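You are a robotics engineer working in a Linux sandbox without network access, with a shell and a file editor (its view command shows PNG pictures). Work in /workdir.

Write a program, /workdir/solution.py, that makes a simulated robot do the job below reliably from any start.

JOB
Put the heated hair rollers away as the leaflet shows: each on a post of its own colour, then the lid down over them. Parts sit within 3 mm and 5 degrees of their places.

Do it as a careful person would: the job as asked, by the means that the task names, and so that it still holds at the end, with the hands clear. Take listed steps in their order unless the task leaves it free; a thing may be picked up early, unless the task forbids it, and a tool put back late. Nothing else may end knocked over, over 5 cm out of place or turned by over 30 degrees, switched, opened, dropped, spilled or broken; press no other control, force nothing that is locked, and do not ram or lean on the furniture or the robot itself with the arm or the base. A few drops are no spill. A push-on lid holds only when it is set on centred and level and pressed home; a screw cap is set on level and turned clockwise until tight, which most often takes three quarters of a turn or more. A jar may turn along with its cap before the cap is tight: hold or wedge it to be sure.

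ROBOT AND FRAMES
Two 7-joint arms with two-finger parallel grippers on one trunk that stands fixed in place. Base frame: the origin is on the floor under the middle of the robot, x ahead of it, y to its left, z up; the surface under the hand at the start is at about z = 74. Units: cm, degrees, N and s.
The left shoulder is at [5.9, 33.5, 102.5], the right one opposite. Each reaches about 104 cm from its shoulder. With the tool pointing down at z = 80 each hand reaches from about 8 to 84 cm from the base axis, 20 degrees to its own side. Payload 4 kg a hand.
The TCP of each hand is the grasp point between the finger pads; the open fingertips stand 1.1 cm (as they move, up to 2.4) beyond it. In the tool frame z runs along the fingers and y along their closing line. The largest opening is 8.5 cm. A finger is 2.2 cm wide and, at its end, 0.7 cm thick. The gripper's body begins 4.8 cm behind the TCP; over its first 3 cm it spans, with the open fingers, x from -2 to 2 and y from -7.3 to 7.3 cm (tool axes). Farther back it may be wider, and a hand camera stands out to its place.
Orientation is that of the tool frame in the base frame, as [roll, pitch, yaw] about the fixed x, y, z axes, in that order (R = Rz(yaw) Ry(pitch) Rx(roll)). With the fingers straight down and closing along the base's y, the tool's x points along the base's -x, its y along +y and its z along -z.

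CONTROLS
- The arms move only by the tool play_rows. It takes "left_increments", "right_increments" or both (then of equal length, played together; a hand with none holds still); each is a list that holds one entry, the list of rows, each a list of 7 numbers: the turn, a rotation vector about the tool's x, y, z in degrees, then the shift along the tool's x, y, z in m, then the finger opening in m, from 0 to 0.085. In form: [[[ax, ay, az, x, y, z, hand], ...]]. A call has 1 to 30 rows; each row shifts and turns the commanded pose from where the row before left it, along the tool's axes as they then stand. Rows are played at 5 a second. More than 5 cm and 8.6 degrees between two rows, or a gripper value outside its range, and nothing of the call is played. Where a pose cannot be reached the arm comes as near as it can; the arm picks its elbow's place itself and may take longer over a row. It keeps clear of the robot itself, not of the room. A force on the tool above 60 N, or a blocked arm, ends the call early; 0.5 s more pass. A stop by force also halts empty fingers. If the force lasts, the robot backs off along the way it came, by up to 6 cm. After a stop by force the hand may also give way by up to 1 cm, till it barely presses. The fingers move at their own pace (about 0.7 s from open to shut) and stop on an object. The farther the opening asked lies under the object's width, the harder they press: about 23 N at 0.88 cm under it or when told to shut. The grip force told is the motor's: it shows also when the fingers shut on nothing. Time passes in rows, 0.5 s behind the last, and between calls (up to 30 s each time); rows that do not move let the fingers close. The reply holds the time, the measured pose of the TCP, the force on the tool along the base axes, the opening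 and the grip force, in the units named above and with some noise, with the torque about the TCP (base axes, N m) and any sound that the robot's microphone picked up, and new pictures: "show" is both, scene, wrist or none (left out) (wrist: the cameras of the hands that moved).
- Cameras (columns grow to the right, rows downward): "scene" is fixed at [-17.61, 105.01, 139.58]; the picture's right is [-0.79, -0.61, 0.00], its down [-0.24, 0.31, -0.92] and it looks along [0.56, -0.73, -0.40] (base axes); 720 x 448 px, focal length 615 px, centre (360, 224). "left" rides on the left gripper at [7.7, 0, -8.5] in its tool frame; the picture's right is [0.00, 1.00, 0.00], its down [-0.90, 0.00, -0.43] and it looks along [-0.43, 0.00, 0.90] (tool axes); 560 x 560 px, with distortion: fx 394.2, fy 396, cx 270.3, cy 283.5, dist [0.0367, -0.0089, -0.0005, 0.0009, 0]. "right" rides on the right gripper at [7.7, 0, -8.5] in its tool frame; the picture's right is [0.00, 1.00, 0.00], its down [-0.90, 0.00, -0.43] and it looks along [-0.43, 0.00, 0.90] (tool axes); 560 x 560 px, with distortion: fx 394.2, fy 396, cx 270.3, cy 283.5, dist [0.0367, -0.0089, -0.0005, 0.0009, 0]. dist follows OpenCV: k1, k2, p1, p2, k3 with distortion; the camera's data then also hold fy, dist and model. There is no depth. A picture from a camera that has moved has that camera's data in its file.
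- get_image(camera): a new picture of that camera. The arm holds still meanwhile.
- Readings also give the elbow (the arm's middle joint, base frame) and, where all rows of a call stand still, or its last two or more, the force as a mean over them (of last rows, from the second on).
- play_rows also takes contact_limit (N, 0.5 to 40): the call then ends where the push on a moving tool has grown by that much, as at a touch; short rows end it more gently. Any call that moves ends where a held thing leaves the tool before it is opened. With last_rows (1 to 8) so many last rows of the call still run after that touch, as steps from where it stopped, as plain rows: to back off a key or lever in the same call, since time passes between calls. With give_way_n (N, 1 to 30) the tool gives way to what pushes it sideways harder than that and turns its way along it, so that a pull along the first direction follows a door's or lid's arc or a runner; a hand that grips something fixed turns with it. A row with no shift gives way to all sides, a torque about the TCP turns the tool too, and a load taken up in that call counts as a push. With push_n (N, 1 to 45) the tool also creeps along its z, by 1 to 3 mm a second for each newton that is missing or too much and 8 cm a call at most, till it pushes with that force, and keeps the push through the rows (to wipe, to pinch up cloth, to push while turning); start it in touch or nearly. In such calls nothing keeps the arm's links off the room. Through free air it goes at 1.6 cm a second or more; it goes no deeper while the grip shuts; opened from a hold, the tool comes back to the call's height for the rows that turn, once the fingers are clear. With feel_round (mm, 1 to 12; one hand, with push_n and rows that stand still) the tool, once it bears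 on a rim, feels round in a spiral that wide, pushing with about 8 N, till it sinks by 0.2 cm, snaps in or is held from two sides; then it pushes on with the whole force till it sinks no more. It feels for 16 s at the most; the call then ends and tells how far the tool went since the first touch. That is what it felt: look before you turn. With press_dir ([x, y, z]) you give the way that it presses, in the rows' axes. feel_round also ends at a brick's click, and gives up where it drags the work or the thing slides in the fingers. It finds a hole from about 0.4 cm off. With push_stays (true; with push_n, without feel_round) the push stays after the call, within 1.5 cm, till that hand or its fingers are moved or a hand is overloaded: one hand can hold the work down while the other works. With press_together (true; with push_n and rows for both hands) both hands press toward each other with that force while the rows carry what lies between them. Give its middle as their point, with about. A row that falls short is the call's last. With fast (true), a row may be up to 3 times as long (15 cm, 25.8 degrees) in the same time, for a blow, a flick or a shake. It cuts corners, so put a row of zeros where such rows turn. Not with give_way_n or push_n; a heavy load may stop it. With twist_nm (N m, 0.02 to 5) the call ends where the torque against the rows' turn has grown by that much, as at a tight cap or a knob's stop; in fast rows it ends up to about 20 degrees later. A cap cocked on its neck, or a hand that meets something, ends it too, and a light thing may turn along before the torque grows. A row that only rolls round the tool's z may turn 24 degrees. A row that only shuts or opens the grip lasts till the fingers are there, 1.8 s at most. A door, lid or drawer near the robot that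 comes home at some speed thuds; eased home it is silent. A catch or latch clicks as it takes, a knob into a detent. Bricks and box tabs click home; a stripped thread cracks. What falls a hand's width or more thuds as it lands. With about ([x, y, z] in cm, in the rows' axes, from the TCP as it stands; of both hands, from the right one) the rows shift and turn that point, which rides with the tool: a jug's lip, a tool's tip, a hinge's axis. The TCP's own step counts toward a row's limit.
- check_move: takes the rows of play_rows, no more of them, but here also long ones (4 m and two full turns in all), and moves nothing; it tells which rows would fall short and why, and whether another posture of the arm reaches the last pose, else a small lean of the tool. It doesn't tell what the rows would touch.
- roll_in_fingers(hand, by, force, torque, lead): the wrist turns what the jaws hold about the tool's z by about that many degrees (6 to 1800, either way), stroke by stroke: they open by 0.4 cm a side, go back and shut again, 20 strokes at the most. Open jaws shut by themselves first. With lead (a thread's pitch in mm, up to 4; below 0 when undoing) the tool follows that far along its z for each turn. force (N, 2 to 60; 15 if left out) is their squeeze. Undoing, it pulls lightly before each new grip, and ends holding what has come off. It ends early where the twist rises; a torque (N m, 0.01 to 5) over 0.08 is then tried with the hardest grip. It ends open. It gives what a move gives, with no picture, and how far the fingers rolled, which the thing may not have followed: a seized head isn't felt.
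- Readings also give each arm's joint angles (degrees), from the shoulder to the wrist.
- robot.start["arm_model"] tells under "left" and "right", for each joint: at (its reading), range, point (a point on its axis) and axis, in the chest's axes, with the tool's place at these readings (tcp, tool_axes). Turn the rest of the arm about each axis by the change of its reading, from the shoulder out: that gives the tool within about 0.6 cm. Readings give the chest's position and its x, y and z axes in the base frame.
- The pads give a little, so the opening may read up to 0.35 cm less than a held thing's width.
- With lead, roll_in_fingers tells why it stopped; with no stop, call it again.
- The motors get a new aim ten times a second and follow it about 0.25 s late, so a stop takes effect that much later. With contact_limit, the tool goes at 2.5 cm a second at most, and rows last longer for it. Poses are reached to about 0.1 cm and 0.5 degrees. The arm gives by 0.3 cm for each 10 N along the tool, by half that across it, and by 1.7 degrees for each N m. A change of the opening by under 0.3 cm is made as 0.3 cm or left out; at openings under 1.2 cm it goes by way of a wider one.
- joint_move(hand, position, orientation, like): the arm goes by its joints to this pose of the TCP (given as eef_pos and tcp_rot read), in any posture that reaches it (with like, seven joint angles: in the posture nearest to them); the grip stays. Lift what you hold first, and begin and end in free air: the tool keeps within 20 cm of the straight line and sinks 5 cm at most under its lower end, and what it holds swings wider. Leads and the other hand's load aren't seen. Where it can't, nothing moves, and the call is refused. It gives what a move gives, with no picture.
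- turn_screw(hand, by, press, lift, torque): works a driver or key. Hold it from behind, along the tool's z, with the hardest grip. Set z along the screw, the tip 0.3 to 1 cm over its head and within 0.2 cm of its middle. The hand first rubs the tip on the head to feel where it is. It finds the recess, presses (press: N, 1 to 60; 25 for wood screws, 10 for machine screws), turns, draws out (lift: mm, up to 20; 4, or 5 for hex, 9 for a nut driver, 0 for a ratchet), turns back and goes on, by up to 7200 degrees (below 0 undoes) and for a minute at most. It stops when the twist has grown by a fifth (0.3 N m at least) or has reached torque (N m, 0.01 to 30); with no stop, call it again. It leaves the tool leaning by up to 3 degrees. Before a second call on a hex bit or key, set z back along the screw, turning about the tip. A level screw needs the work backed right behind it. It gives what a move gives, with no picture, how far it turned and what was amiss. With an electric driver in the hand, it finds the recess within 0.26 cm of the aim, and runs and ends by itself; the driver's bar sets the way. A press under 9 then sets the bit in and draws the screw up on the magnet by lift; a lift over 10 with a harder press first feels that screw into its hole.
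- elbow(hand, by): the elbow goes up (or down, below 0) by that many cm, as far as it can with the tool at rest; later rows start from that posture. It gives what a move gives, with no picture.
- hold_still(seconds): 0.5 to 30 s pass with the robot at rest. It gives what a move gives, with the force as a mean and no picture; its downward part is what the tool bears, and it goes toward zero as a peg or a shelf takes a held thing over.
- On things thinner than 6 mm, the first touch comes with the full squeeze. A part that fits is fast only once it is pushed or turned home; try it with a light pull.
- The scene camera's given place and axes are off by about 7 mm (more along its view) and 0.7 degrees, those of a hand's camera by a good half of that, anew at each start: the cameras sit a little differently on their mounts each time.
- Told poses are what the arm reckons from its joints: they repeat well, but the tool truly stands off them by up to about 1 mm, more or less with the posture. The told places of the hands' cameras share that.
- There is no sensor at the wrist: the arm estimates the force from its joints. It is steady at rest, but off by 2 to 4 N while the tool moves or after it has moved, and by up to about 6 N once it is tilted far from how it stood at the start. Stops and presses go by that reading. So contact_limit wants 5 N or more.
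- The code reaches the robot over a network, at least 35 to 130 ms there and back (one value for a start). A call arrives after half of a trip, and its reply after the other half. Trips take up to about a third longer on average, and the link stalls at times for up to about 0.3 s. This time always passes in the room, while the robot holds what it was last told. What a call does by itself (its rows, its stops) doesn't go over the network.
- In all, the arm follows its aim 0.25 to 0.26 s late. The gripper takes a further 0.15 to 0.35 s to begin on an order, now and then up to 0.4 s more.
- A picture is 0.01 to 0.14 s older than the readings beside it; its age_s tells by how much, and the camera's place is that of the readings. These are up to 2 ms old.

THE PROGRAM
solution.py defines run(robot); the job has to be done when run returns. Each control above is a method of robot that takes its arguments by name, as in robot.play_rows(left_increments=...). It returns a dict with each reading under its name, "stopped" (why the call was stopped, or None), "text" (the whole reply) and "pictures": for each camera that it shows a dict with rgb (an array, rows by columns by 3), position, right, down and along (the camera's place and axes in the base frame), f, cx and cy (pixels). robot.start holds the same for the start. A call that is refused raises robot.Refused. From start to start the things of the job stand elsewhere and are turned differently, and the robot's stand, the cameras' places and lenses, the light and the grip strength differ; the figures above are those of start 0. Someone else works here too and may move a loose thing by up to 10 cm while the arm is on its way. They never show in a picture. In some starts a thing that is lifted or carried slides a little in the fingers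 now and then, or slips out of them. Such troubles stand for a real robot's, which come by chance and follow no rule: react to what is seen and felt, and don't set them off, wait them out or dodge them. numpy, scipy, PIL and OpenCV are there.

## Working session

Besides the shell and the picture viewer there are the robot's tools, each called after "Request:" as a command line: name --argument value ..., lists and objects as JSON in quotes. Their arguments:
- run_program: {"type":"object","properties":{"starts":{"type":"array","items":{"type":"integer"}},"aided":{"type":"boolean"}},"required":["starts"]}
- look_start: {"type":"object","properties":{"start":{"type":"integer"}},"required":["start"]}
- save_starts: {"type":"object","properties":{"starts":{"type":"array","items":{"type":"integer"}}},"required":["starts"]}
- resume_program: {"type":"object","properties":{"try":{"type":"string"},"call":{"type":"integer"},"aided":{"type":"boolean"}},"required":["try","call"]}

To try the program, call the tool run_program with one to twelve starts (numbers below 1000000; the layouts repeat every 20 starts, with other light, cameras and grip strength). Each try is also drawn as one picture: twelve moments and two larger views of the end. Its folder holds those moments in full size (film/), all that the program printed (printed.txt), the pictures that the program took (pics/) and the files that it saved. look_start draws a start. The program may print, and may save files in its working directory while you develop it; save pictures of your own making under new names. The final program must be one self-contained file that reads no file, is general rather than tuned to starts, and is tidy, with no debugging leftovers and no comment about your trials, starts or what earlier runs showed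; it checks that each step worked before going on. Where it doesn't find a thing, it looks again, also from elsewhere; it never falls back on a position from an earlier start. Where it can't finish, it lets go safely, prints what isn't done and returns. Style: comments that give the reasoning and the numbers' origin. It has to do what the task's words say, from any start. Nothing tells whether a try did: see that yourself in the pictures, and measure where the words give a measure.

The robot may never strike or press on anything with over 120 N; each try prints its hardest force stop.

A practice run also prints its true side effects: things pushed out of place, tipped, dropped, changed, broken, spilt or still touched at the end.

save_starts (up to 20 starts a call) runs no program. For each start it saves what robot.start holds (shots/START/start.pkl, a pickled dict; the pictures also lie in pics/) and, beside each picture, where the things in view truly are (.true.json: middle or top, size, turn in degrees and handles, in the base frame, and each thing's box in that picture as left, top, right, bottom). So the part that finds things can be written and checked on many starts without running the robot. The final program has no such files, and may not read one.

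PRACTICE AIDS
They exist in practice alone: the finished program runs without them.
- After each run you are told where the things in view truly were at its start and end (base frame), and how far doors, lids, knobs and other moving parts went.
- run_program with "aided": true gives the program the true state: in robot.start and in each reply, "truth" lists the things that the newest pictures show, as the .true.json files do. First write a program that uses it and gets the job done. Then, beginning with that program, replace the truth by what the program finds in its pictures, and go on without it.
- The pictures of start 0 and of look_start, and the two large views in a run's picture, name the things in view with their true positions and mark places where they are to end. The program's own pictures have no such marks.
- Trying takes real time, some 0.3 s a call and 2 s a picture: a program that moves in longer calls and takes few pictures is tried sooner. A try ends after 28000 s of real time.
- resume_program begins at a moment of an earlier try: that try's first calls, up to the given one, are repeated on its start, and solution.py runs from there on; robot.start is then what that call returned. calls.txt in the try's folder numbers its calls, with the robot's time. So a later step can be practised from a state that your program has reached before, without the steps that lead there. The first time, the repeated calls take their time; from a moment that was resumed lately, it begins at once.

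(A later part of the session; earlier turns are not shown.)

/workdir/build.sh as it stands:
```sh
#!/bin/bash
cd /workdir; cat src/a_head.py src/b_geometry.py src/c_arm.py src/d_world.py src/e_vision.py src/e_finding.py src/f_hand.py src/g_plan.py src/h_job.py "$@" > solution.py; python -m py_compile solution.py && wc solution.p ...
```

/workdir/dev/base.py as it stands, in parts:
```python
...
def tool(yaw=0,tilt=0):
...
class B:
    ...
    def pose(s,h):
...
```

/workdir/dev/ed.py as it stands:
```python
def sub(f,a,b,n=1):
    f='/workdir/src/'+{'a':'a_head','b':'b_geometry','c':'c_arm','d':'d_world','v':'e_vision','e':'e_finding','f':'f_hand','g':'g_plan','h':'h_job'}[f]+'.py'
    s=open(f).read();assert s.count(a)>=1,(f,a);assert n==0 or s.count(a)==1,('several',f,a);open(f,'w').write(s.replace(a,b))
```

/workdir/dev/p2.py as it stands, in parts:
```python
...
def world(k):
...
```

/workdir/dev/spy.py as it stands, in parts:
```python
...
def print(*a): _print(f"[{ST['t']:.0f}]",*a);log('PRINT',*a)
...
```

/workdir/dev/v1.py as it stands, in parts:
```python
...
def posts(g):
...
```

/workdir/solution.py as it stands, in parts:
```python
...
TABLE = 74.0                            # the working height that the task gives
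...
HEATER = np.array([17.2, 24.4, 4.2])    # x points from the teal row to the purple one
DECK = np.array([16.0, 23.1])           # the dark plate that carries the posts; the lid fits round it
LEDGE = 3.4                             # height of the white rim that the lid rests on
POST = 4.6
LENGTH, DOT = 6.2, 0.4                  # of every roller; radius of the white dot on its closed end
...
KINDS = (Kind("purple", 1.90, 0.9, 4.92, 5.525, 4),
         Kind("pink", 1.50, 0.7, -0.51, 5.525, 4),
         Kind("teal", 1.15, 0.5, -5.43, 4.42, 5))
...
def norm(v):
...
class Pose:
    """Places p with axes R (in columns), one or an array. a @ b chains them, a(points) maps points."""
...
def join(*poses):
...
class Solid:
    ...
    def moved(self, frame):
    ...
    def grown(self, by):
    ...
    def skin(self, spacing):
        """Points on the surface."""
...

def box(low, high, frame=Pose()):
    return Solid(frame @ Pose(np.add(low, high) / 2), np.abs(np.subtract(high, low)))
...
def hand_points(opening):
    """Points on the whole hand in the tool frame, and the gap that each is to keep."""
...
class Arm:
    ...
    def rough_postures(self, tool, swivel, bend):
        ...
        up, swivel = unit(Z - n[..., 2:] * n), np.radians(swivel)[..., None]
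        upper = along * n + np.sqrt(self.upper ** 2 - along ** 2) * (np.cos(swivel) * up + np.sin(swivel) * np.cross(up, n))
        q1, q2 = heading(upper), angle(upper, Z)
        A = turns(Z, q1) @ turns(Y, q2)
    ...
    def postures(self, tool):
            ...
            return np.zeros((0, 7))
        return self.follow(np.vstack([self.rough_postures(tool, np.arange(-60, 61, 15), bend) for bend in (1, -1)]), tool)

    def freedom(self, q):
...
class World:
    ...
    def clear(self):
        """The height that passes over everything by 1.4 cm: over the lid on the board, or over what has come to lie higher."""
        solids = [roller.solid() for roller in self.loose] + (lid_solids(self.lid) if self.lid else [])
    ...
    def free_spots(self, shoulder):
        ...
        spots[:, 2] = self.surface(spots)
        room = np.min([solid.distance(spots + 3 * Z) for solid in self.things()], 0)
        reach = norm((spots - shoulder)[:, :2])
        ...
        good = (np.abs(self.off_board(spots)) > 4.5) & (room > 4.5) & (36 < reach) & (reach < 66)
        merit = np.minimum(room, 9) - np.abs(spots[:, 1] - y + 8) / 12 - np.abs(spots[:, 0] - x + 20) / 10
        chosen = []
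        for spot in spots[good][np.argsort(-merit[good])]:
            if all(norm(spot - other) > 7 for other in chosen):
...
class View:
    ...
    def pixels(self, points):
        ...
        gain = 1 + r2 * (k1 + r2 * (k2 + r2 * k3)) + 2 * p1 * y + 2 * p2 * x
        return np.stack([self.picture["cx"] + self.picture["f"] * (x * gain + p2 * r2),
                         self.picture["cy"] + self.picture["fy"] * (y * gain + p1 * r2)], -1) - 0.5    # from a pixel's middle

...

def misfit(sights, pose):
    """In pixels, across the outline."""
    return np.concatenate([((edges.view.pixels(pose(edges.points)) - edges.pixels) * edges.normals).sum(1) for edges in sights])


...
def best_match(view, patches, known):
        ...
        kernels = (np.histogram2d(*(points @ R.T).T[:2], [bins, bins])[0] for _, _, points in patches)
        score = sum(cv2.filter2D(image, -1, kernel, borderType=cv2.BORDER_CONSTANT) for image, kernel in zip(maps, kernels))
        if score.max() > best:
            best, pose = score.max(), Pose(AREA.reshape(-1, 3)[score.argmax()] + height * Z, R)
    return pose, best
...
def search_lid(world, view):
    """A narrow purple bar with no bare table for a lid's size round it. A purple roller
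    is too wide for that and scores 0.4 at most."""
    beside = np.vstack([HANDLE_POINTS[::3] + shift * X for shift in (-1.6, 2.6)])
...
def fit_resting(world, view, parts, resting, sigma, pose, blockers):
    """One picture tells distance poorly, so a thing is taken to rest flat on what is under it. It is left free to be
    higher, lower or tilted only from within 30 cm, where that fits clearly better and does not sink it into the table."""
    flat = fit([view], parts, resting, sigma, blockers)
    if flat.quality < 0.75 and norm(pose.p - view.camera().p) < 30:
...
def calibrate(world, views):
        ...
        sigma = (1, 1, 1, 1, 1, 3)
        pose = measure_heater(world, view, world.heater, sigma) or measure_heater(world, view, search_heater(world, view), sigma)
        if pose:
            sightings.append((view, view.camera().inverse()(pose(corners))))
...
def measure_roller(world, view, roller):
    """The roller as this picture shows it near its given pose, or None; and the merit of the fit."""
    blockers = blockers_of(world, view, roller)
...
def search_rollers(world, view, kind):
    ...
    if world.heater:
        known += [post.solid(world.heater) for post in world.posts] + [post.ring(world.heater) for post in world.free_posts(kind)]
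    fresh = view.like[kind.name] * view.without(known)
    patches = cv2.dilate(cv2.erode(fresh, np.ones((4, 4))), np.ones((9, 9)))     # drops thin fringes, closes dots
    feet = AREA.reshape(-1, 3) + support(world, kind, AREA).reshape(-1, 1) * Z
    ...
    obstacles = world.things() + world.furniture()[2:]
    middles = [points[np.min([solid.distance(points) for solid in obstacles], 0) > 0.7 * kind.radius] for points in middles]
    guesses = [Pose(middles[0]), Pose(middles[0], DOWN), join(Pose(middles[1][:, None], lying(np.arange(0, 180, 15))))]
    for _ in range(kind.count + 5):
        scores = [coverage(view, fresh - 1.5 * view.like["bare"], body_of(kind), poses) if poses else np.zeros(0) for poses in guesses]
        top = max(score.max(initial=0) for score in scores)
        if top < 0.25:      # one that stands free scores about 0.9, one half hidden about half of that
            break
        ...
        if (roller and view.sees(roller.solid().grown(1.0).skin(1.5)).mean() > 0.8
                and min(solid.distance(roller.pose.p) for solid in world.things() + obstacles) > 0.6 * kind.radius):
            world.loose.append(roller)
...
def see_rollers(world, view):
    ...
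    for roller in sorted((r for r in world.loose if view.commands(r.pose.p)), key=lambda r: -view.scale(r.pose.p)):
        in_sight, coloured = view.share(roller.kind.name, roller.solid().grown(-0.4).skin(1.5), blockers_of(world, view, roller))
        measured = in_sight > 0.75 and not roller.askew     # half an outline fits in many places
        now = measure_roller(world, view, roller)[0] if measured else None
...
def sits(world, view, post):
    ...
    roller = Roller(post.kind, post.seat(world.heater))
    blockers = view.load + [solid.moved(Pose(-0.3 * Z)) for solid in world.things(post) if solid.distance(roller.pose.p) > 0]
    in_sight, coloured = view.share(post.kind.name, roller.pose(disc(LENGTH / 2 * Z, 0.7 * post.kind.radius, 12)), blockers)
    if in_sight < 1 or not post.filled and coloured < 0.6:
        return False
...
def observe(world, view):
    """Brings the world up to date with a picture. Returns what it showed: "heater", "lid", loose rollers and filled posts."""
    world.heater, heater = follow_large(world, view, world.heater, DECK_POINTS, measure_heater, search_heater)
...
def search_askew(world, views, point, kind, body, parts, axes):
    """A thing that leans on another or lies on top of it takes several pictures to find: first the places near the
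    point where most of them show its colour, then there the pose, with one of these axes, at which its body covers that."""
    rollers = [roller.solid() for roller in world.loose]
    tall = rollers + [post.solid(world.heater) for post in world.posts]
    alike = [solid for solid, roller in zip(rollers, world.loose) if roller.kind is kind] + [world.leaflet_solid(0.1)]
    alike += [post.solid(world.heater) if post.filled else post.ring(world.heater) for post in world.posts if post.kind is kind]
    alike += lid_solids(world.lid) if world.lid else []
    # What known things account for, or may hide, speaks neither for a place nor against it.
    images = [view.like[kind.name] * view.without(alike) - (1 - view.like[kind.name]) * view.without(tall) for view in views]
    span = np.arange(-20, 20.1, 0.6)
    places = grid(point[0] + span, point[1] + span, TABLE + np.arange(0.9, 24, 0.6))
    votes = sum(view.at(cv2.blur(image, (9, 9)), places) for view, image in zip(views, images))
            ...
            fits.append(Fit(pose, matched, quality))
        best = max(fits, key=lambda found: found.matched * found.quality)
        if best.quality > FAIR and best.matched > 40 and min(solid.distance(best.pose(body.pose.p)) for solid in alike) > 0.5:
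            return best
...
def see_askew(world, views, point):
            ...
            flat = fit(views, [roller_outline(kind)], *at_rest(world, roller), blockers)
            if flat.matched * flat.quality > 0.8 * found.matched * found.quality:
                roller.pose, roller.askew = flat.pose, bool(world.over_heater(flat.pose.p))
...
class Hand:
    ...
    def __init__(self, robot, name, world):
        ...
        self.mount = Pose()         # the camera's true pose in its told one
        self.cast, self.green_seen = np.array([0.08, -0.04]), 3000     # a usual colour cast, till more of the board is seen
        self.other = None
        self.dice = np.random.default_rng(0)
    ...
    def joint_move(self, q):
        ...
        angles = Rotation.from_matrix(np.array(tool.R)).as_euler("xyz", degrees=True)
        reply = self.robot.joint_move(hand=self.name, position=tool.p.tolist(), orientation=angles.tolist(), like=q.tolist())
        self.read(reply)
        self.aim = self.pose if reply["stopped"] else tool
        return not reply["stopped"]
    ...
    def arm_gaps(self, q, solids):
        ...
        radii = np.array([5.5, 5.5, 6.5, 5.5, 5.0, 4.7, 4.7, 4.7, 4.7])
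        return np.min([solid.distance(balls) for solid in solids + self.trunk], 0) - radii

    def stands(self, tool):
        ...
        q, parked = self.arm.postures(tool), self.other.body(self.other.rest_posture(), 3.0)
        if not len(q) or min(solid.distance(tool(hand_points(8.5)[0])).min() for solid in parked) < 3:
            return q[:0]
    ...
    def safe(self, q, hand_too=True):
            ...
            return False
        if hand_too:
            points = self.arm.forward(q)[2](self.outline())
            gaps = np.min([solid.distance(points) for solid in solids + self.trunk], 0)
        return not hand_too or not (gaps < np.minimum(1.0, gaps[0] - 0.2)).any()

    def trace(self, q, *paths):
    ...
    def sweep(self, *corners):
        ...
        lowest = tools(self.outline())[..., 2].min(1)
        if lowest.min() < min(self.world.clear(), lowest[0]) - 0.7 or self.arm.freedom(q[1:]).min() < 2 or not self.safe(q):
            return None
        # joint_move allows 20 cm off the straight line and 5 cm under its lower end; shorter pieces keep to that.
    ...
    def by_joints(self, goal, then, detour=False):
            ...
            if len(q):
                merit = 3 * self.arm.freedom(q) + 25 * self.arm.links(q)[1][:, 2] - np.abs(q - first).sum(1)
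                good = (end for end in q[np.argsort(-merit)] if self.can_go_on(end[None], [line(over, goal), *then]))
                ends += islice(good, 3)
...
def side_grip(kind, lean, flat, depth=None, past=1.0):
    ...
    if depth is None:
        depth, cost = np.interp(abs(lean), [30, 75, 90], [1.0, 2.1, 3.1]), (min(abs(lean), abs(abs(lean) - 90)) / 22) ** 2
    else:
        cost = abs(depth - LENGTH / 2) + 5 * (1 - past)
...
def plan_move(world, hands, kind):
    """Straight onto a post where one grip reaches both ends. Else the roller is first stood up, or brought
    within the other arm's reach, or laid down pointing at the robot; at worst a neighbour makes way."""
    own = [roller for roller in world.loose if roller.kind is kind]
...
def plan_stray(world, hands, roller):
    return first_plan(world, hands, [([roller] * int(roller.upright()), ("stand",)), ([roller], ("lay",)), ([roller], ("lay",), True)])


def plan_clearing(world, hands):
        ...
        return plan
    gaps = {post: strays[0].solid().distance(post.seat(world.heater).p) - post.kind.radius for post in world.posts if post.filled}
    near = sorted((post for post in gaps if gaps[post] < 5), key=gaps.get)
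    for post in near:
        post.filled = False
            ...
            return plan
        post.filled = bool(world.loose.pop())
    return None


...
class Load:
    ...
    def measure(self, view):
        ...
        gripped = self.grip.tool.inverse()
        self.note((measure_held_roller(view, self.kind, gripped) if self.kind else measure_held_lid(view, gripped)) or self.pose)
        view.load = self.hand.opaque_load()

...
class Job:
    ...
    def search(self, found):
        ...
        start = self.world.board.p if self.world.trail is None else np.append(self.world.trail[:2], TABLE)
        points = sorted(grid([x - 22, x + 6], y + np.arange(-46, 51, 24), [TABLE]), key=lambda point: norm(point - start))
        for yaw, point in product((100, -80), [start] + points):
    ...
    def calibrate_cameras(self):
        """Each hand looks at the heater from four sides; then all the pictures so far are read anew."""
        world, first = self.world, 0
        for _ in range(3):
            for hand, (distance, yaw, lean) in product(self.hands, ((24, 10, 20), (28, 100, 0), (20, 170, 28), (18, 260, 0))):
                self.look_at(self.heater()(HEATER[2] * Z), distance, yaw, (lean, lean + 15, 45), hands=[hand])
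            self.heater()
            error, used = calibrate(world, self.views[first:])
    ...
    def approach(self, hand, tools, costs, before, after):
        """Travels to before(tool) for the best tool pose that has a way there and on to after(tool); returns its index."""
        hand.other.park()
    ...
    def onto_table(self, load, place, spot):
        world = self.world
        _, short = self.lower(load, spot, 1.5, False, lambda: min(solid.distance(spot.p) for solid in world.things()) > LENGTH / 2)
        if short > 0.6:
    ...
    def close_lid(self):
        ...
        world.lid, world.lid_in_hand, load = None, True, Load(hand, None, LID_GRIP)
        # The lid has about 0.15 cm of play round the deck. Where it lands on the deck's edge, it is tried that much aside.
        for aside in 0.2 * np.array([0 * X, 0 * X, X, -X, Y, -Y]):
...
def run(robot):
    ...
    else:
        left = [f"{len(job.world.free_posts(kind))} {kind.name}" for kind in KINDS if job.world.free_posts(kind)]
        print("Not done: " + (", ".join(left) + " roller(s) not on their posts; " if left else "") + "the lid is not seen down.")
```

```bash
cd /workdir && export OMP_NUM_THREADS=1 && cat > /tmp/e6.py <<'EOF'
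exec(open('/workdir/dev/ed.py').read())
sub('a','''DECK = np.array([16.0, 23.1])           # the dark plate that carries the posts; the lid fits round it
LEDGE = 3.4                             # height of the white rim that the lid rests on
''','''LEDGE = 3.4                             # height of the white rim round the dark deck; the lid rests on it
''')
sub('c','''        upper = along * n + np.sqrt(self.upper ** 2 - along ** 2) * (np.cos(swivel) * up + np.sin(swivel) * np.cross(up, n))
''','''        outward = np.cos(swivel) * up + np.sin(swivel) * np.cross(up, n)
        upper = along * n + np.sqrt(self.upper ** 2 - along ** 2) * outward
''')
sub('c','''        return self.follow(np.vstack([self.rough_postures(tool, np.arange(-60, 61, 15), bend) for bend in (1, -1)]), tool)
''','''        rough = [self.rough_postures(tool, np.arange(-60, 61, 15), bend) for bend in (1, -1)]
        return self.follow(np.vstack(rough), tool)
''')
sub('d','''"""The height that passes over everything by 1.4 cm: over the lid on the board, or over what has come to lie higher."""''',
'''"""The height that passes 1.4 cm over the lid on the board, or over what has come to lie higher."""''')
sub('e','''        score = sum(cv2.filter2D(image, -1, kernel, borderType=cv2.BORDER_CONSTANT) for image, kernel in zip(maps, kernels))
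''','''        score = sum(cv2.filter2D(image, -1, kernel, borderType=cv2.BORDER_CONSTANT)
                    for image, kernel in zip(maps, kernels))
''')
sub('e','''    """One picture tells distance poorly, so a thing is taken to rest flat on what is under it. It is left free to be
    higher, lower or tilted only from within 30 cm, where that fits clearly better and does not sink it into the table."""''',
'''    """One picture tells distance poorly, so a thing is taken to rest flat on what is under it.
    It is left free to be higher, lower or tilted only from within 30 cm, where that
    fits clearly better and does not sink it into the table."""''')
sub('e','''        pose = measure_heater(world, view, world.heater, sigma) or measure_heater(world, view, search_heater(world, view), sigma)
''','''        pose = (measure_heater(world, view, world.heater, sigma)
                or measure_heater(world, view, search_heater(world, view), sigma))
''')
sub('e','''        known += [post.solid(world.heater) for post in world.posts] + [post.ring(world.heater) for post in world.free_posts(kind)]
''','''        known += [post.solid(world.heater) for post in world.posts]
        known += [post.ring(world.heater) for post in world.free_posts(kind)]
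''')
sub('e','''    middles = [points[np.min([solid.distance(points) for solid in obstacles], 0) > 0.7 * kind.radius] for points in middles]
''','''    middles = [points[distance_to(obstacles, points) > 0.7 * kind.radius] for points in middles]
''')
sub('e','''        scores = [coverage(view, fresh - 1.5 * view.like["bare"], body_of(kind), poses) if poses else np.zeros(0) for poses in guesses]
''','''        image = fresh - 1.5 * view.like["bare"]
        scores = [coverage(view, image, body_of(kind), poses) if poses else np.zeros(0) for poses in guesses]
''')
sub('e','''# one that stands free scores about 0.9, one half hidden about half of that''','''# a roller in full view scores about 0.8''')
sub('e','''                and min(solid.distance(roller.pose.p) for solid in world.things() + obstacles) > 0.6 * kind.radius):''',
'''                and distance_to(world.things() + obstacles, roller.pose.p) > 0.6 * kind.radius):''')
sub('e','''        in_sight, coloured = view.share(roller.kind.name, roller.solid().grown(-0.4).skin(1.5), blockers_of(world, view, roller))
''','''        core = roller.solid().grown(-0.4).skin(1.5)
        in_sight, coloured = view.share(roller.kind.name, core, blockers_of(world, view, roller))
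''')
sub('e','''    blockers = view.load + [solid.moved(Pose(-0.3 * Z)) for solid in world.things(post) if solid.distance(roller.pose.p) > 0]
    in_sight, coloured = view.share(post.kind.name, roller.pose(disc(LENGTH / 2 * Z, 0.7 * post.kind.radius, 12)), blockers)
''','''    others = [solid for solid in world.things(post) if solid.distance(roller.pose.p) > 0]
    blockers = view.load + [solid.moved(Pose(-0.3 * Z)) for solid in others]    # sunk, not to hide a top level with theirs
    top = roller.pose(disc(LENGTH / 2 * Z, 0.7 * post.kind.radius, 12))
    in_sight, coloured = view.share(post.kind.name, top, blockers)
'''.replace('    # sunk, not to hide a top level with theirs','    # sunk, or they would hide its top'))
sub('e','''"""Brings the world up to date with a picture. Returns what it showed: "heater", "lid", loose rollers and filled posts."""''',
'''"""Brings the world up to date with a picture. Returns what it showed: "heater", "lid", rollers and filled posts."""''')
sub('e','''    """A thing that leans on another or lies on top of it takes several pictures to find: first the places near the
    point where most of them show its colour, then there the pose, with one of these axes, at which its body covers that."""''',
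'''    """A thing that leans on another or lies on top of it takes several pictures to find: first the
    places near the point where most of them show its colour, then there the pose, with one
    of these axes, at which its body covers that colour."""''')
sub('e','''    alike += [post.solid(world.heater) if post.filled else post.ring(world.heater) for post in world.posts if post.kind is kind]
''','''    alike += [(post.solid if post.filled else post.ring)(world.heater) for post in world.posts if post.kind is kind]
''')
sub('e','''    images = [view.like[kind.name] * view.without(alike) - (1 - view.like[kind.name]) * view.without(tall) for view in views]
''','''    images = [view.like[kind.name] * view.without(alike) - (1 - view.like[kind.name]) * view.without(tall)
              for view in views]
''')
sub('e','''        best = max(fits, key=lambda found: found.matched * found.quality)
        if best.quality > FAIR and best.matched > 40 and min(solid.distance(best.pose(body.pose.p)) for solid in alike) > 0.5:''',
'''        best = max(fits, key=merit)
        if best.quality > FAIR and best.matched > 40 and distance_to(alike, best.pose(body.pose.p)) > 0.5:''')
sub('e','''if flat.matched * flat.quality > 0.8 * found.matched * found.quality:''','''if merit(flat) > 0.8 * merit(found):''')
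sub('e','''key=lambda found: found.matched * found.quality)''','''key=merit)''')
sub('e','''    """A narrow purple bar with no bare table for a lid's size round it. A purple roller
    is too wide for that and scores 0.4 at most."""''','''    """A narrow purple bar with no bare table for a lid's size round it. That scores 1, a wide purple patch 1 - 0.6."""''')
sub('v','''def misfit(sights, pose):
    """In pixels, across the outline."""
    return np.concatenate([((edges.view.pixels(pose(edges.points)) - edges.pixels) * edges.normals).sum(1) for edges in sights])
''','''def merit(found):
    """For choosing between fits: a high share alone could come from a scrap of the outline."""
    return found.matched * found.quality


def misfit(sights, pose):
    """In pixels, across the outline."""
    return np.concatenate([((edges.view.pixels(pose(edges.points)) - edges.pixels) * edges.normals).sum(1)
                           for edges in sights])
''')
sub('v','''        return np.stack([self.picture["cx"] + self.picture["f"] * (x * gain + p2 * r2),
                         self.picture["cy"] + self.picture["fy"] * (y * gain + p1 * r2)], -1) - 0.5    # from a pixel's middle''',
'''        # The centre is told from the picture's corner, but OpenCV counts from the first pixel's middle.
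        return np.stack([self.picture["cx"] + self.picture["f"] * (x * gain + p2 * r2),
                         self.picture["cy"] + self.picture["fy"] * (y * gain + p1 * r2)], -1) - 0.5''')
sub('b','''def box(low, high''','''def distance_to(solids, points):
    """From each point to the nearest of the solids."""
    return np.min([solid.distance(points) for solid in solids], 0)


def box(low, high''')
sub('d','''        room = np.min([solid.distance(spots + 3 * Z) for solid in self.things()], 0)''','''        room = distance_to(self.things(), spots + 3 * Z)''')
sub('d','''        merit = np.minimum(room, 9)''','''        # Best are those with room to spare, in front of the board and between the two arms.
        worth = np.minimum(room, 9)''')
sub('d','''np.argsort(-merit[good])''','''np.argsort(-worth[good])''')
sub('f','''                merit = 3 * self.arm.freedom(q)''','''                worth = 3 * self.arm.freedom(q)''')
sub('f','''q[np.argsort(-merit)]''','''q[np.argsort(-worth)]''')
sub('f','''        return np.min([solid.distance(balls) for solid in solids + self.trunk], 0) - radii''','''        return distance_to(solids + self.trunk, balls) - radii''')
sub('f','''        if not len(q) or min(solid.distance(tool(hand_points(8.5)[0])).min() for solid in parked) < 3:''','''        if not len(q) or distance_to(parked, tool(hand_points(8.5)[0])).min() < 3:''')
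sub('f','''        if hand_too:
            points = self.arm.forward(q)[2](self.outline())
            gaps = np.min([solid.distance(points) for solid in solids + self.trunk], 0)
        return not hand_too or not (gaps < np.minimum(1.0, gaps[0] - 0.2)).any()
''','''        if not hand_too:
            return True
        gaps = distance_to(solids + self.trunk, self.arm.forward(q)[2](self.outline()))
        return not (gaps < np.minimum(1.0, gaps[0] - 0.2)).any()
''')
sub('f','''        self.cast, self.green_seen = np.array([0.08, -0.04]), 3000     # a usual colour cast, till more of the board is seen
''','''        self.cast = np.array([0.08, -0.04])     # of the camera's colours: that of warm room light at first,
        self.green_seen = 3000                  # till more pixels of the board than this are seen
''')
sub('f','''        reply = self.robot.joint_move(hand=self.name, position=tool.p.tolist(), orientation=angles.tolist(), like=q.tolist())
''','''        reply = self.robot.joint_move(hand=self.name, position=tool.p.tolist(), orientation=angles.tolist(),
                                      like=q.tolist())
''')
sub('f','''        if lowest.min() < min(self.world.clear(), lowest[0]) - 0.7 or self.arm.freedom(q[1:]).min() < 2 or not self.safe(q):
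''','''        dips = lowest.min() < min(self.world.clear(), lowest[0]) - 0.7
        if dips or self.arm.freedom(q[1:]).min() < 2 or not self.safe(q):
''')
sub('g','''        depth, cost = np.interp(abs(lean), [30, 75, 90], [1.0, 2.1, 3.1]), (min(abs(lean), abs(abs(lean) - 90)) / 22) ** 2
''','''        depth = np.interp(abs(lean), [30, 75, 90], [1.0, 2.1, 3.1])
        cost = (min(abs(lean), abs(abs(lean) - 90)) / 22) ** 2      # pads square to the roller hold it best
''')
sub('g','''    return first_plan(world, hands, [([roller] * int(roller.upright()), ("stand",)), ([roller], ("lay",)), ([roller], ("lay",), True)])
''','''    tries = [([roller], ("stand",))] if roller.upright() else []
    return first_plan(world, hands, tries + [([roller], ("lay",)), ([roller], ("lay",), True)])
''')
sub('g','''    gaps = {post: strays[0].solid().distance(post.seat(world.heater).p) - post.kind.radius for post in world.posts if post.filled}
''','''    gaps = {post: strays[0].solid().distance(post.seat(world.heater).p) - post.kind.radius
            for post in world.posts if post.filled}
''')
sub('g','''        post.filled = bool(world.loose.pop())
''','''        world.loose.pop()
        post.filled = True
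''')
sub('g','''or laid down pointing at the robot; at worst a neighbour makes way."""''','''or laid down pointing at the robot. Failing that a neighbour
    makes way, and last the grips for tight places are tried."""''')
sub('h','''        self.note((measure_held_roller(view, self.kind, gripped) if self.kind else measure_held_lid(view, gripped)) or self.pose)
''','''        found = measure_held_roller(view, self.kind, gripped) if self.kind else measure_held_lid(view, gripped)
        self.note(found or self.pose)
''')
sub('h','''[TABLE]), key=lambda point: norm(point - start))''','''[TABLE]), key=lambda p: norm(p - start))''')
sub('h','''        world, first = self.world, 0
        for _ in range(3):
            for hand, (distance, yaw, lean) in product(self.hands, ((24, 10, 20), (28, 100, 0), (20, 170, 28), (18, 260, 0))):
''','''        world, first = self.world, 0
        sides = (24, 10, 20), (28, 100, 0), (20, 170, 28), (18, 260, 0)     # unlike, so that shift and tilt part ways
        for _ in range(3):
            for hand, (distance, yaw, lean) in product(self.hands, sides):
'''.replace('unlike, so that shift and tilt part ways','varied, to tell a shift from a tilt'))
sub('h','''"""Travels to before(tool) for the best tool pose that has a way there and on to after(tool); returns its index."""''',
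'''"""Travels to before(tool) for the best tool pose that has a way on to after(tool); returns its index."""''')
sub('h','''lambda: min(solid.distance(spot.p) for solid in world.things()) > LENGTH / 2)''','''lambda: distance_to(world.things(), spot.p) > LENGTH / 2)''')
sub('h','''        # The lid has about 0.15 cm of play round the deck. Where it lands on the deck's edge, it is tried that much aside.''',
'''        # The lid has about 0.15 cm of play round the deck. If it lands on the deck's edge, it is tried that much aside.''')
sub('h','''        left = [f"{len(job.world.free_posts(kind))} {kind.name}" for kind in KINDS if job.world.free_posts(kind)]
        print("Not done: " + (", ".join(left) + " roller(s) not on their posts; " if left else "") + "the lid is not seen down.")
''','''        free = Counter(post.kind.name for post in job.world.posts if not post.filled)
        left = [f"{count} {name} roller(s) not on a post" for name, count in free.items()]
        print("Not done: " + "; ".join(left + ["the lid is not seen down."]))
''')
sub('e','''; and the merit of the fit."""''','''; and a score for the fit."""''')
EOF
python /tmp/e6.py && ./build.sh && awk 'length>120{print length": "$0}' solution.py; grep -n "merit" solution.py; python dev/n1.py cases/start7[467]/*.pkl cases/start78/011_70.pkl 2>&1 | cut -c1-170; python dev/p1.py 0 | cut -c1-80
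```

```text
 1903 12779 99592 solution.py
624:def merit(found):
1030:        best = max(fits, key=merit)
1051:            if merit(flat) > 0.8 * merit(found):
1073:        return max((fit([view], parts, pose, sigma) for pose in starts), key=merit)
start74/011_15.pkl purple  1.4s [64.35 13.32 82.3 ] err [-0.05  0.02  0.  ] tilt 0/0 ev 5.0 True
   plan 0.2s ('purple', array([64.35, 13.32, 82.3 ]), 'left', 'side 0 1.0 1.0', ('stand',), np.float64(0.4))
start76/011_74.pkl pink  0.7s [59.15 -6.94 78.15] err [ 0.15 -0.14  0.05] tilt 180/180 ev 1.7 False
start77/011_57.pkl teal  0.7s [53.1   7.92 82.31] err [-0.1  -0.08  0.01] tilt 0/0 ev 5.0 True
   plan 0.5s ('teal', array([53.1 ,  7.92, 82.31]), 'right', 'side 0 1.0 1.0', ('stand',), np.float64(2.9))
start78/011_70.pkl teal  1.4s [61.21  4.91 80.31] err [0.01 0.01 0.01] tilt 90/90 ev 0.9 True
start78/011_70.pkl teal  1.4s [64.7   7.61 83.07] err [-0.    0.01 -0.03] tilt 48/47 ev 2.6 True
   plan 3.9s ('teal', array([64.7 ,  7.61, 83.07]), 'left', 'side 50 1.5 1.0', ('lay',), np.float64(30.7))
   plan 17.5s ('pink', array([58.8 ,  6.18, 82.28]), 'left', 'side 0 1.0 1.0', ('stand',), np.float64(2.8))
   plan 18.0s ('pink', array([63.89,  4.01, 82.28]), 'left', 'side 0 1.0 1.0', ('stand',), np.float64(2.3))
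   plan 17.1s ('purple', array([61.76, -0.98, 82.28]), 'right', 'side 0 1.0 1.0', ('stand',), np.float64(0.7))
   plan 16.5s ('purple', array([56.67,  1.19, 82.28]), 'right', 'side 0 1.0 1.0', ('stand',), np.float64(0.7))
   plan 8.7s ('teal', array([61.21,  4.91, 80.31]), 'left', 'side -90 5.5 0.2', ('lay',), np.float64(50.4))
84 ('in', array([ 24.3, -62.8, 115.6]), array([ 20.3, -25. , 115.6]), array([-36
```

```bash
cd /workdir && ./build.sh && grep -nE "open\(|pickle|truth|import " solution.py; tail -18 solution.py; md5sum solution.py
```

```text
 1903 12779 99592 solution.py
8:from collections import Counter, namedtuple
9:from functools import lru_cache
10:from itertools import islice, product
12:import cv2
13:import numpy as np
14:from scipy.spatial.transform import Rotation


def run(robot):
    job, done = Job(robot), False
    try:
        done = job.work()
        job.recover()
        for hand in job.hands:
            hand.park()
    except Exception as trouble:    # whatever it was, nothing is to be left hanging in the fingers
        print(f"Stopped: {trouble}")
        job.recover()
    if done:
        print("Done: all rollers are on their posts and the lid is down.")
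    else:
        free = Counter(post.kind.name for post in job.world.posts if not post.filled)
        left = [f"{count} {name} roller(s) not on a post" for name, count in free.items()]
        print("Not done: " + "; ".join(left + ["the lid is not seen down."]))
d83a42c5439b967a9fd0cd33ba817a50  solution.py
```

Request:
run_program --starts '[203,205,208,211,213,217]'

```text
start 203: the program ran to its end; ended at 979 s after 595 calls; force stops 0; side effects: none; picture: runs/018_start203/film.png
truly, at the start (base frame, cm): roller heater middle [63.5, 17.5, 79.4], turned -172.0 degrees; large purple roller middle [61.5, 0.9, 78.1], turned -5.0 degrees; large purple roller middle [62.2, -29.8, 75.9], turned 83.0 degrees; large purple roller middle [81.7, -24.7, 78.1], turned -107.0 degrees; large purple roller middle [75.1, 0.4, 78.1], turned 16.0 degrees; medium pink roller middle [54.6, -23.7, 78.1], turned -57.0 degrees; medium pink roller middle [60.6, -17.9, 78.1], turned -170.0 degrees; medium pink roller middle [64.4, -6.3, 78.1], turned -93.0 degrees; medium pink roller middle [88.6, -14.1, 75.5], turned 90.0 degrees; small teal roller middle [49.7, -7.1, 77.1], turned -117.0 degrees; small teal roller middle [50.9, -11.1, 77.1], turned 97.0 degrees; small teal roller middle [65.9, -20.5, 78.1], turned 133.0 degrees; small teal roller middle [74.0, -12.2, 78.1], turned -87.0 degrees; small teal roller middle [70.6, -23.3, 78.1], turned -149.0 degrees; clear roller lid middle [69.9, 42.2, 80.3], turned -87.0 degrees; roller board middle [69.0, 10.0, 74.5], turned -90.0 degrees
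truly, at the end (base frame, cm): roller heater middle [63.5, 17.5, 79.4], turned -172.0 degrees; large purple roller middle [66.9, 13.0, 82.3], turned -1.0 degrees; large purple roller middle [72.3, 13.7, 82.3], turned -38.0 degrees; large purple roller middle [56.0, 11.5, 82.3], turned -55.0 degrees; large purple roller middle [61.5, 12.1, 82.3], turned -40.0 degrees; medium pink roller middle [60.7, 17.5, 82.3], turned -94.0 degrees; medium pink roller middle [71.6, 19.1, 82.3], turned -162.0 degrees; medium pink roller middle [55.2, 16.8, 82.3], turned -133.0 degrees; medium pink roller middle [66.2, 18.3, 82.3], turned -128.0 degrees; small teal roller middle [54.0, 21.5, 82.3], turned -126.0 degrees; small teal roller middle [67.1, 23.3, 82.3], turned -165.0 degrees; small teal roller middle [71.5, 24.0, 82.3], turned 126.0 degrees; small teal roller middle [62.7, 22.8, 82.3], turned -79.0 degrees; small teal roller middle [58.4, 22.2, 82.3], turned 159.0 degrees; clear roller lid middle [63.5, 17.5, 83.7], turned -172.0 degrees
the purple roller has left the fingers; planning anew
the pink roller has left the fingers; planning anew
Done: all rollers are on their posts and the lid is down.

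start 205: the program ran to its end; ended at 759 s after 457 calls; force stops 0; side effects: none; picture: runs/018_start205/film.png
truly, at the start (base frame, cm): roller heater middle [58.5, 5.0, 79.4], turned -90.0 degrees; large purple roller middle [44.6, -0.3, 77.1], turned 58.0 degrees; large purple roller middle [50.7, -19.4, 78.1], turned 7.0 degrees; large purple roller middle [72.6, -20.4, 78.1], turned -40.0 degrees; large purple roller middle [71.3, 12.4, 78.1], turned 125.0 degrees; medium pink roller middle [50.8, -34.2, 75.5], turned -6.0 degrees; medium pink roller middle [58.8, -34.3, 75.5], turned -173.0 degrees; medium pink roller middle [72.9, -28.3, 78.1], turned -21.0 degrees; medium pink roller middle [78.0, -26.7, 78.1], turned -167.0 degrees; small teal roller middle [45.0, -16.8, 77.1], turned 52.0 degrees; small teal roller middle [44.3, -8.5, 75.1], turned -86.0 degrees; small teal roller middle [78.4, -21.5, 78.1], turned -114.0 degrees; small teal roller middle [73.4, -11.8, 78.1], turned 129.0 degrees; small teal roller middle [59.4, -23.2, 78.1], turned 28.0 degrees; clear roller lid middle [59.5, 36.5, 80.3], turned 6.0 degrees; roller board middle [64.0, 5.0, 74.5], turned -90.0 degrees
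truly, at the end (base frame, cm): roller heater middle [58.5, 5.0, 79.4], turned -90.0 degrees; large purple roller middle [63.5, 13.3, 82.3], turned 103.0 degrees; large purple roller middle [63.5, -3.2, 82.3], turned 7.0 degrees; large purple roller middle [63.5, 7.8, 82.3], turned 66.0 degrees; large purple roller middle [63.5, 2.3, 82.3], turned 35.0 degrees; medium pink roller middle [58.1, 7.8, 82.3], turned 147.0 degrees; medium pink roller middle [58.1, 13.3, 82.3], turned -72.0 degrees; medium pink roller middle [58.1, 2.3, 82.3], turned 8.0 degrees; medium pink roller middle [58.1, -3.3, 82.3], turned -153.0 degrees; small teal roller middle [53.2, 5.0, 82.3], turned -23.0 degrees; small teal roller middle [53.2, 0.6, 82.3], turned 28.0 degrees; small teal roller middle [53.2, 9.4, 82.3], turned -24.0 degrees; small teal roller middle [53.2, 13.9, 82.3], turned 129.0 degrees; small teal roller middle [53.2, -3.8, 82.3], turned -17.0 degrees; clear roller lid middle [58.6, 5.0, 83.7], turned -90.0 degrees
Done: all rollers are on their posts and the lid is down.

start 208: the program ran to its end; ended at 738 s after 443 calls; force stops 0; side effects: none; picture: runs/018_start208/film.png
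truly, at the start (base frame, cm): roller heater middle [58.5, 15.0, 79.4], turned -90.0 degrees; large purple roller middle [43.4, -4.9, 77.1], turned -117.0 degrees; large purple roller middle [55.1, -10.9, 78.1], turned -79.0 degrees; large purple roller middle [71.1, -11.6, 78.1], turned 151.0 degrees; large purple roller middle [79.5, 21.9, 78.1], turned -86.0 degrees; medium pink roller middle [52.4, -23.9, 75.5], turned -4.0 degrees; medium pink roller middle [45.5, 2.6, 77.1], turned -137.0 degrees; medium pink roller middle [63.3, -15.6, 78.1], turned 54.0 degrees; medium pink roller middle [58.7, -21.5, 77.1], turned -42.0 degrees; small teal roller middle [48.6, -7.2, 78.1], turned -98.0 degrees; small teal roller middle [44.7, 11.6, 77.1], turned 24.0 degrees; small teal roller middle [84.0, -15.6, 75.1], turned 82.0 degrees; small teal roller middle [78.9, 12.5, 78.1], turned 136.0 degrees; small teal roller middle [75.0, -18.5, 78.1], turned 116.0 degrees; clear roller lid middle [62.3, 44.0, 80.3], turned -58.0 degrees; roller board middle [64.0, 15.0, 74.5], turned -90.0 degrees
truly, at the end (base frame, cm): roller heater middle [58.5, 15.0, 79.4], turned -90.0 degrees; large purple roller middle [63.5, 23.2, 82.3], turned -41.0 degrees; large purple roller middle [63.5, 12.2, 82.3], turned -140.0 degrees; large purple roller middle [63.5, 6.8, 82.3], turned 166.0 degrees; large purple roller middle [63.4, 17.8, 82.3], turned -161.0 degrees; medium pink roller middle [58.1, 23.2, 82.3], turned 34.0 degrees; medium pink roller middle [58.1, 6.8, 82.3], turned -137.0 degrees; medium pink roller middle [58.1, 12.2, 82.3], turned 85.0 degrees; medium pink roller middle [58.1, 17.7, 82.3], turned -89.0 degrees; small teal roller middle [53.1, 6.2, 82.3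], turned -127.0 degrees; small teal roller middle [53.2, 23.9, 82.3], turned 23.0 degrees; small teal roller middle [53.2, 19.4, 82.3], turned 70.0 degrees; small teal roller middle [53.2, 10.6, 82.3], turned 61.0 degrees; small teal roller middle [53.2, 15.0, 82.3], turned 147.0 degrees; clear roller lid middle [58.5, 15.1, 83.7], turned -90.0 degrees
Done: all rollers are on their posts and the lid is down.

start 211: the program ran to its end; ended at 939 s after 537 calls; force stops 0; side effects: none; picture: runs/018_start211/film.png
truly, at the start (base frame, cm): roller heater middle [58.5, 15.0, 79.4], turned -90.0 degrees; large purple roller middle [50.8, -2.5, 78.1], turned -90.0 degrees; large purple roller middle [55.4, -24.8, 75.9], turned 179.0 degrees; large purple roller middle [80.1, -11.7, 78.1], turned 136.0 degrees; large purple roller middle [76.9, 13.8, 78.1], turned -49.0 degrees; medium pink roller middle [56.9, -13.6, 78.1], turned 152.0 degrees; medium pink roller middle [56.2, -5.5, 78.1], turned -99.0 degrees; medium pink roller middle [68.6, -23.1, 75.5], turned 1.0 degrees; medium pink roller middle [72.2, -12.5, 78.1], turned 104.0 degrees; small teal roller middle [41.3, -5.6, 77.1], turned -166.0 degrees; small teal roller middle [43.6, 3.9, 75.1], turned -91.0 degrees; small teal roller middle [64.7, -10.8, 78.1], turned 39.0 degrees; small teal roller middle [65.6, -4.5, 78.1], turned 51.0 degrees; small teal roller middle [80.2, -18.5, 78.1], turned -27.0 degrees; clear roller lid middle [63.3, 47.4, 80.3], turned -141.0 degrees; roller board middle [64.0, 15.0, 74.5], turned -90.0 degrees
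truly, at the end (base frame, cm): roller heater middle [58.5, 15.0, 79.4], turned -90.0 degrees; large purple roller middle [63.5, 12.3, 82.3], turned -60.0 degrees; large purple roller middle [63.5, 23.3, 82.3], turned 146.0 degrees; large purple roller middle [63.4, 6.8, 82.3], turned -149.0 degrees; large purple roller middle [63.5, 17.8, 82.3], turned -80.0 degrees; medium pink roller middle [58.1, 6.7, 82.3], turned 123.0 degrees; medium pink roller middle [58.1, 23.2, 82.3], turned -54.0 degrees; medium pink roller middle [58.1, 12.3, 82.3], turned 170.0 degrees; medium pink roller middle [58.1, 17.7, 82.3], turned 135.0 degrees; small teal roller middle [53.2, 6.2, 82.3], turned -167.0 degrees; small teal roller middle [53.2, 23.8, 82.3], turned -2.0 degrees; small teal roller middle [53.2, 10.6, 82.3], turned 24.0 degrees; small teal roller middle [53.2, 19.4, 82.3], turned -8.0 degrees; small teal roller middle [53.2, 15.0, 82.3], turned 17.0 degrees; clear roller lid middle [58.5, 15.0, 83.7], turned 90.0 degrees
the teal roller has left the fingers; planning anew
Done: all rollers are on their posts and the lid is down.

start 213: the program ran to its end; ended at 932 s after 552 calls; force stops 0; side effects: none; picture: runs/018_start213/film.png
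truly, at the start (base frame, cm): roller heater middle [64.0, 17.0, 79.4], turned 14.0 degrees; large purple roller middle [43.7, -11.2, 75.9], turned -93.0 degrees; large purple roller middle [43.6, 4.5, 77.1], turned -129.0 degrees; large purple roller middle [65.5, -19.4, 75.9], turned 0.0 degrees; large purple roller middle [74.3, 0.6, 78.1], turned -180.0 degrees; medium pink roller middle [48.8, -3.4, 78.1], turned 15.0 degrees; medium pink roller middle [56.4, -18.9, 75.5], turned -171.0 degrees; medium pink roller middle [77.4, -5.5, 78.1], turned -124.0 degrees; medium pink roller middle [80.2, -13.4, 78.1], turned 96.0 degrees; small teal roller middle [43.6, -3.3, 77.1], turned 156.0 degrees; small teal roller middle [55.5, 1.5, 78.1], turned -132.0 degrees; small teal roller middle [59.2, -8.6, 78.1], turned 3.0 degrees; small teal roller middle [66.8, 1.6, 78.1], turned -136.0 degrees; small teal roller middle [73.3, -10.2, 78.1], turned -90.0 degrees; clear roller lid middle [63.6, 54.1, 80.3], turned 20.0 degrees; roller board middle [64.0, 20.0, 74.5], turned -90.0 degrees
truly, at the end (base frame, cm): roller heater middle [64.0, 17.0, 79.4], turned 14.0 degrees; large purple roller middle [60.2, 21.2, 82.3], turned 125.0 degrees; large purple roller middle [54.8, 19.9, 82.3], turned -129.0 degrees; large purple roller middle [65.5, 22.6, 82.3], turned -13.0 degrees; large purple roller middle [70.8, 23.9, 82.3], turned -166.0 degrees; medium pink roller middle [56.1, 14.7, 82.3], turned 42.0 degrees; medium pink roller middle [72.1, 18.7, 82.3], turned -157.0 degrees; medium pink roller middle [61.4, 15.9, 82.3], turned -95.0 degrees; medium pink roller middle [66.8, 17.3, 82.3], turned 155.0 degrees; small teal roller middle [65.3, 11.9, 82.3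], turned 171.0 degrees; small teal roller middle [56.8, 9.8, 82.3], turned -89.0 degrees; small teal roller middle [61.0, 10.8, 82.3], turned -14.0 degrees; small teal roller middle [73.8, 14.0, 82.3], turned -122.0 degrees; small teal roller middle [69.5, 12.9, 82.3], turned -91.0 degrees; clear roller lid middle [64.0, 17.1, 83.7], turned 14.0 degrees
the purple roller has left the fingers; planning anew
the pink roller has left the fingers; planning anew
Done: all rollers are on their posts and the lid is down.

start 217: the program ran to its end; ended at 570 s after 366 calls; force stops 0; side effects: none; picture: runs/018_start217/film.png
truly, at the start (base frame, cm): roller heater middle [58.5, 10.0, 79.4], turned -90.0 degrees; large purple roller middle [44.5, -7.7, 77.1], turned 122.0 degrees; large purple roller middle [51.0, -16.9, 78.1], turned 85.0 degrees; large purple roller middle [63.7, -10.8, 78.1], turned -147.0 degrees; large purple roller middle [78.2, 16.5, 78.1], turned -149.0 degrees; medium pink roller middle [52.1, -23.9, 78.1], turned -52.0 degrees; medium pink roller middle [57.4, -14.3, 78.1], turned -90.0 degrees; medium pink roller middle [78.4, -24.0, 78.1], turned 167.0 degrees; medium pink roller middle [64.0, -24.2, 78.1], turned 16.0 degrees; small teal roller middle [45.0, 2.3, 77.1], turned -8.0 degrees; small teal roller middle [53.5, -8.3, 78.1], turned -135.0 degrees; small teal roller middle [77.8, -18.9, 78.1], turned -123.0 degrees; small teal roller middle [71.2, 11.5, 78.1], turned -116.0 degrees; small teal roller middle [73.6, -16.3, 78.1], turned 91.0 degrees; clear roller lid middle [62.5, 35.5, 80.3], turned 0.0 degrees; roller board middle [64.0, 10.0, 74.5], turned -90.0 degrees
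truly, at the end (base frame, cm): roller heater middle [58.5, 10.0, 79.4], turned -90.0 degrees; large purple roller middle [63.5, 12.7, 82.3], turned 152.0 degrees; large purple roller middle [63.5, 7.2, 82.3], turned 85.0 degrees; large purple roller middle [63.5, 1.7, 82.3], turned -147.0 degrees; large purple roller middle [63.5, 18.3, 82.3], turned 165.0 degrees; medium pink roller middle [58.1, 12.7, 82.3], turned 38.0 degrees; medium pink roller middle [58.1, 7.2, 82.3], turned -57.0 degrees; medium pink roller middle [58.1, 18.2, 82.3], turned -177.0 degrees; medium pink roller middle [58.1, 1.7, 82.3], turned 76.0 degrees; small teal roller middle [53.2, 9.9, 82.3], turned -8.0 degrees; small teal roller middle [53.2, 1.1, 82.3], turned -165.0 degrees; small teal roller middle [53.2, 14.3, 82.3], turned -33.0 degrees; small teal roller middle [53.2, 5.6, 82.3], turned -176.0 degrees; small teal roller middle [53.2, 18.8, 82.3], turned 121.0 degrees; clear roller lid middle [58.6, 10.1, 83.7], turned -90.0 degrees
Done: all rollers are on their posts and the lid is down.
```

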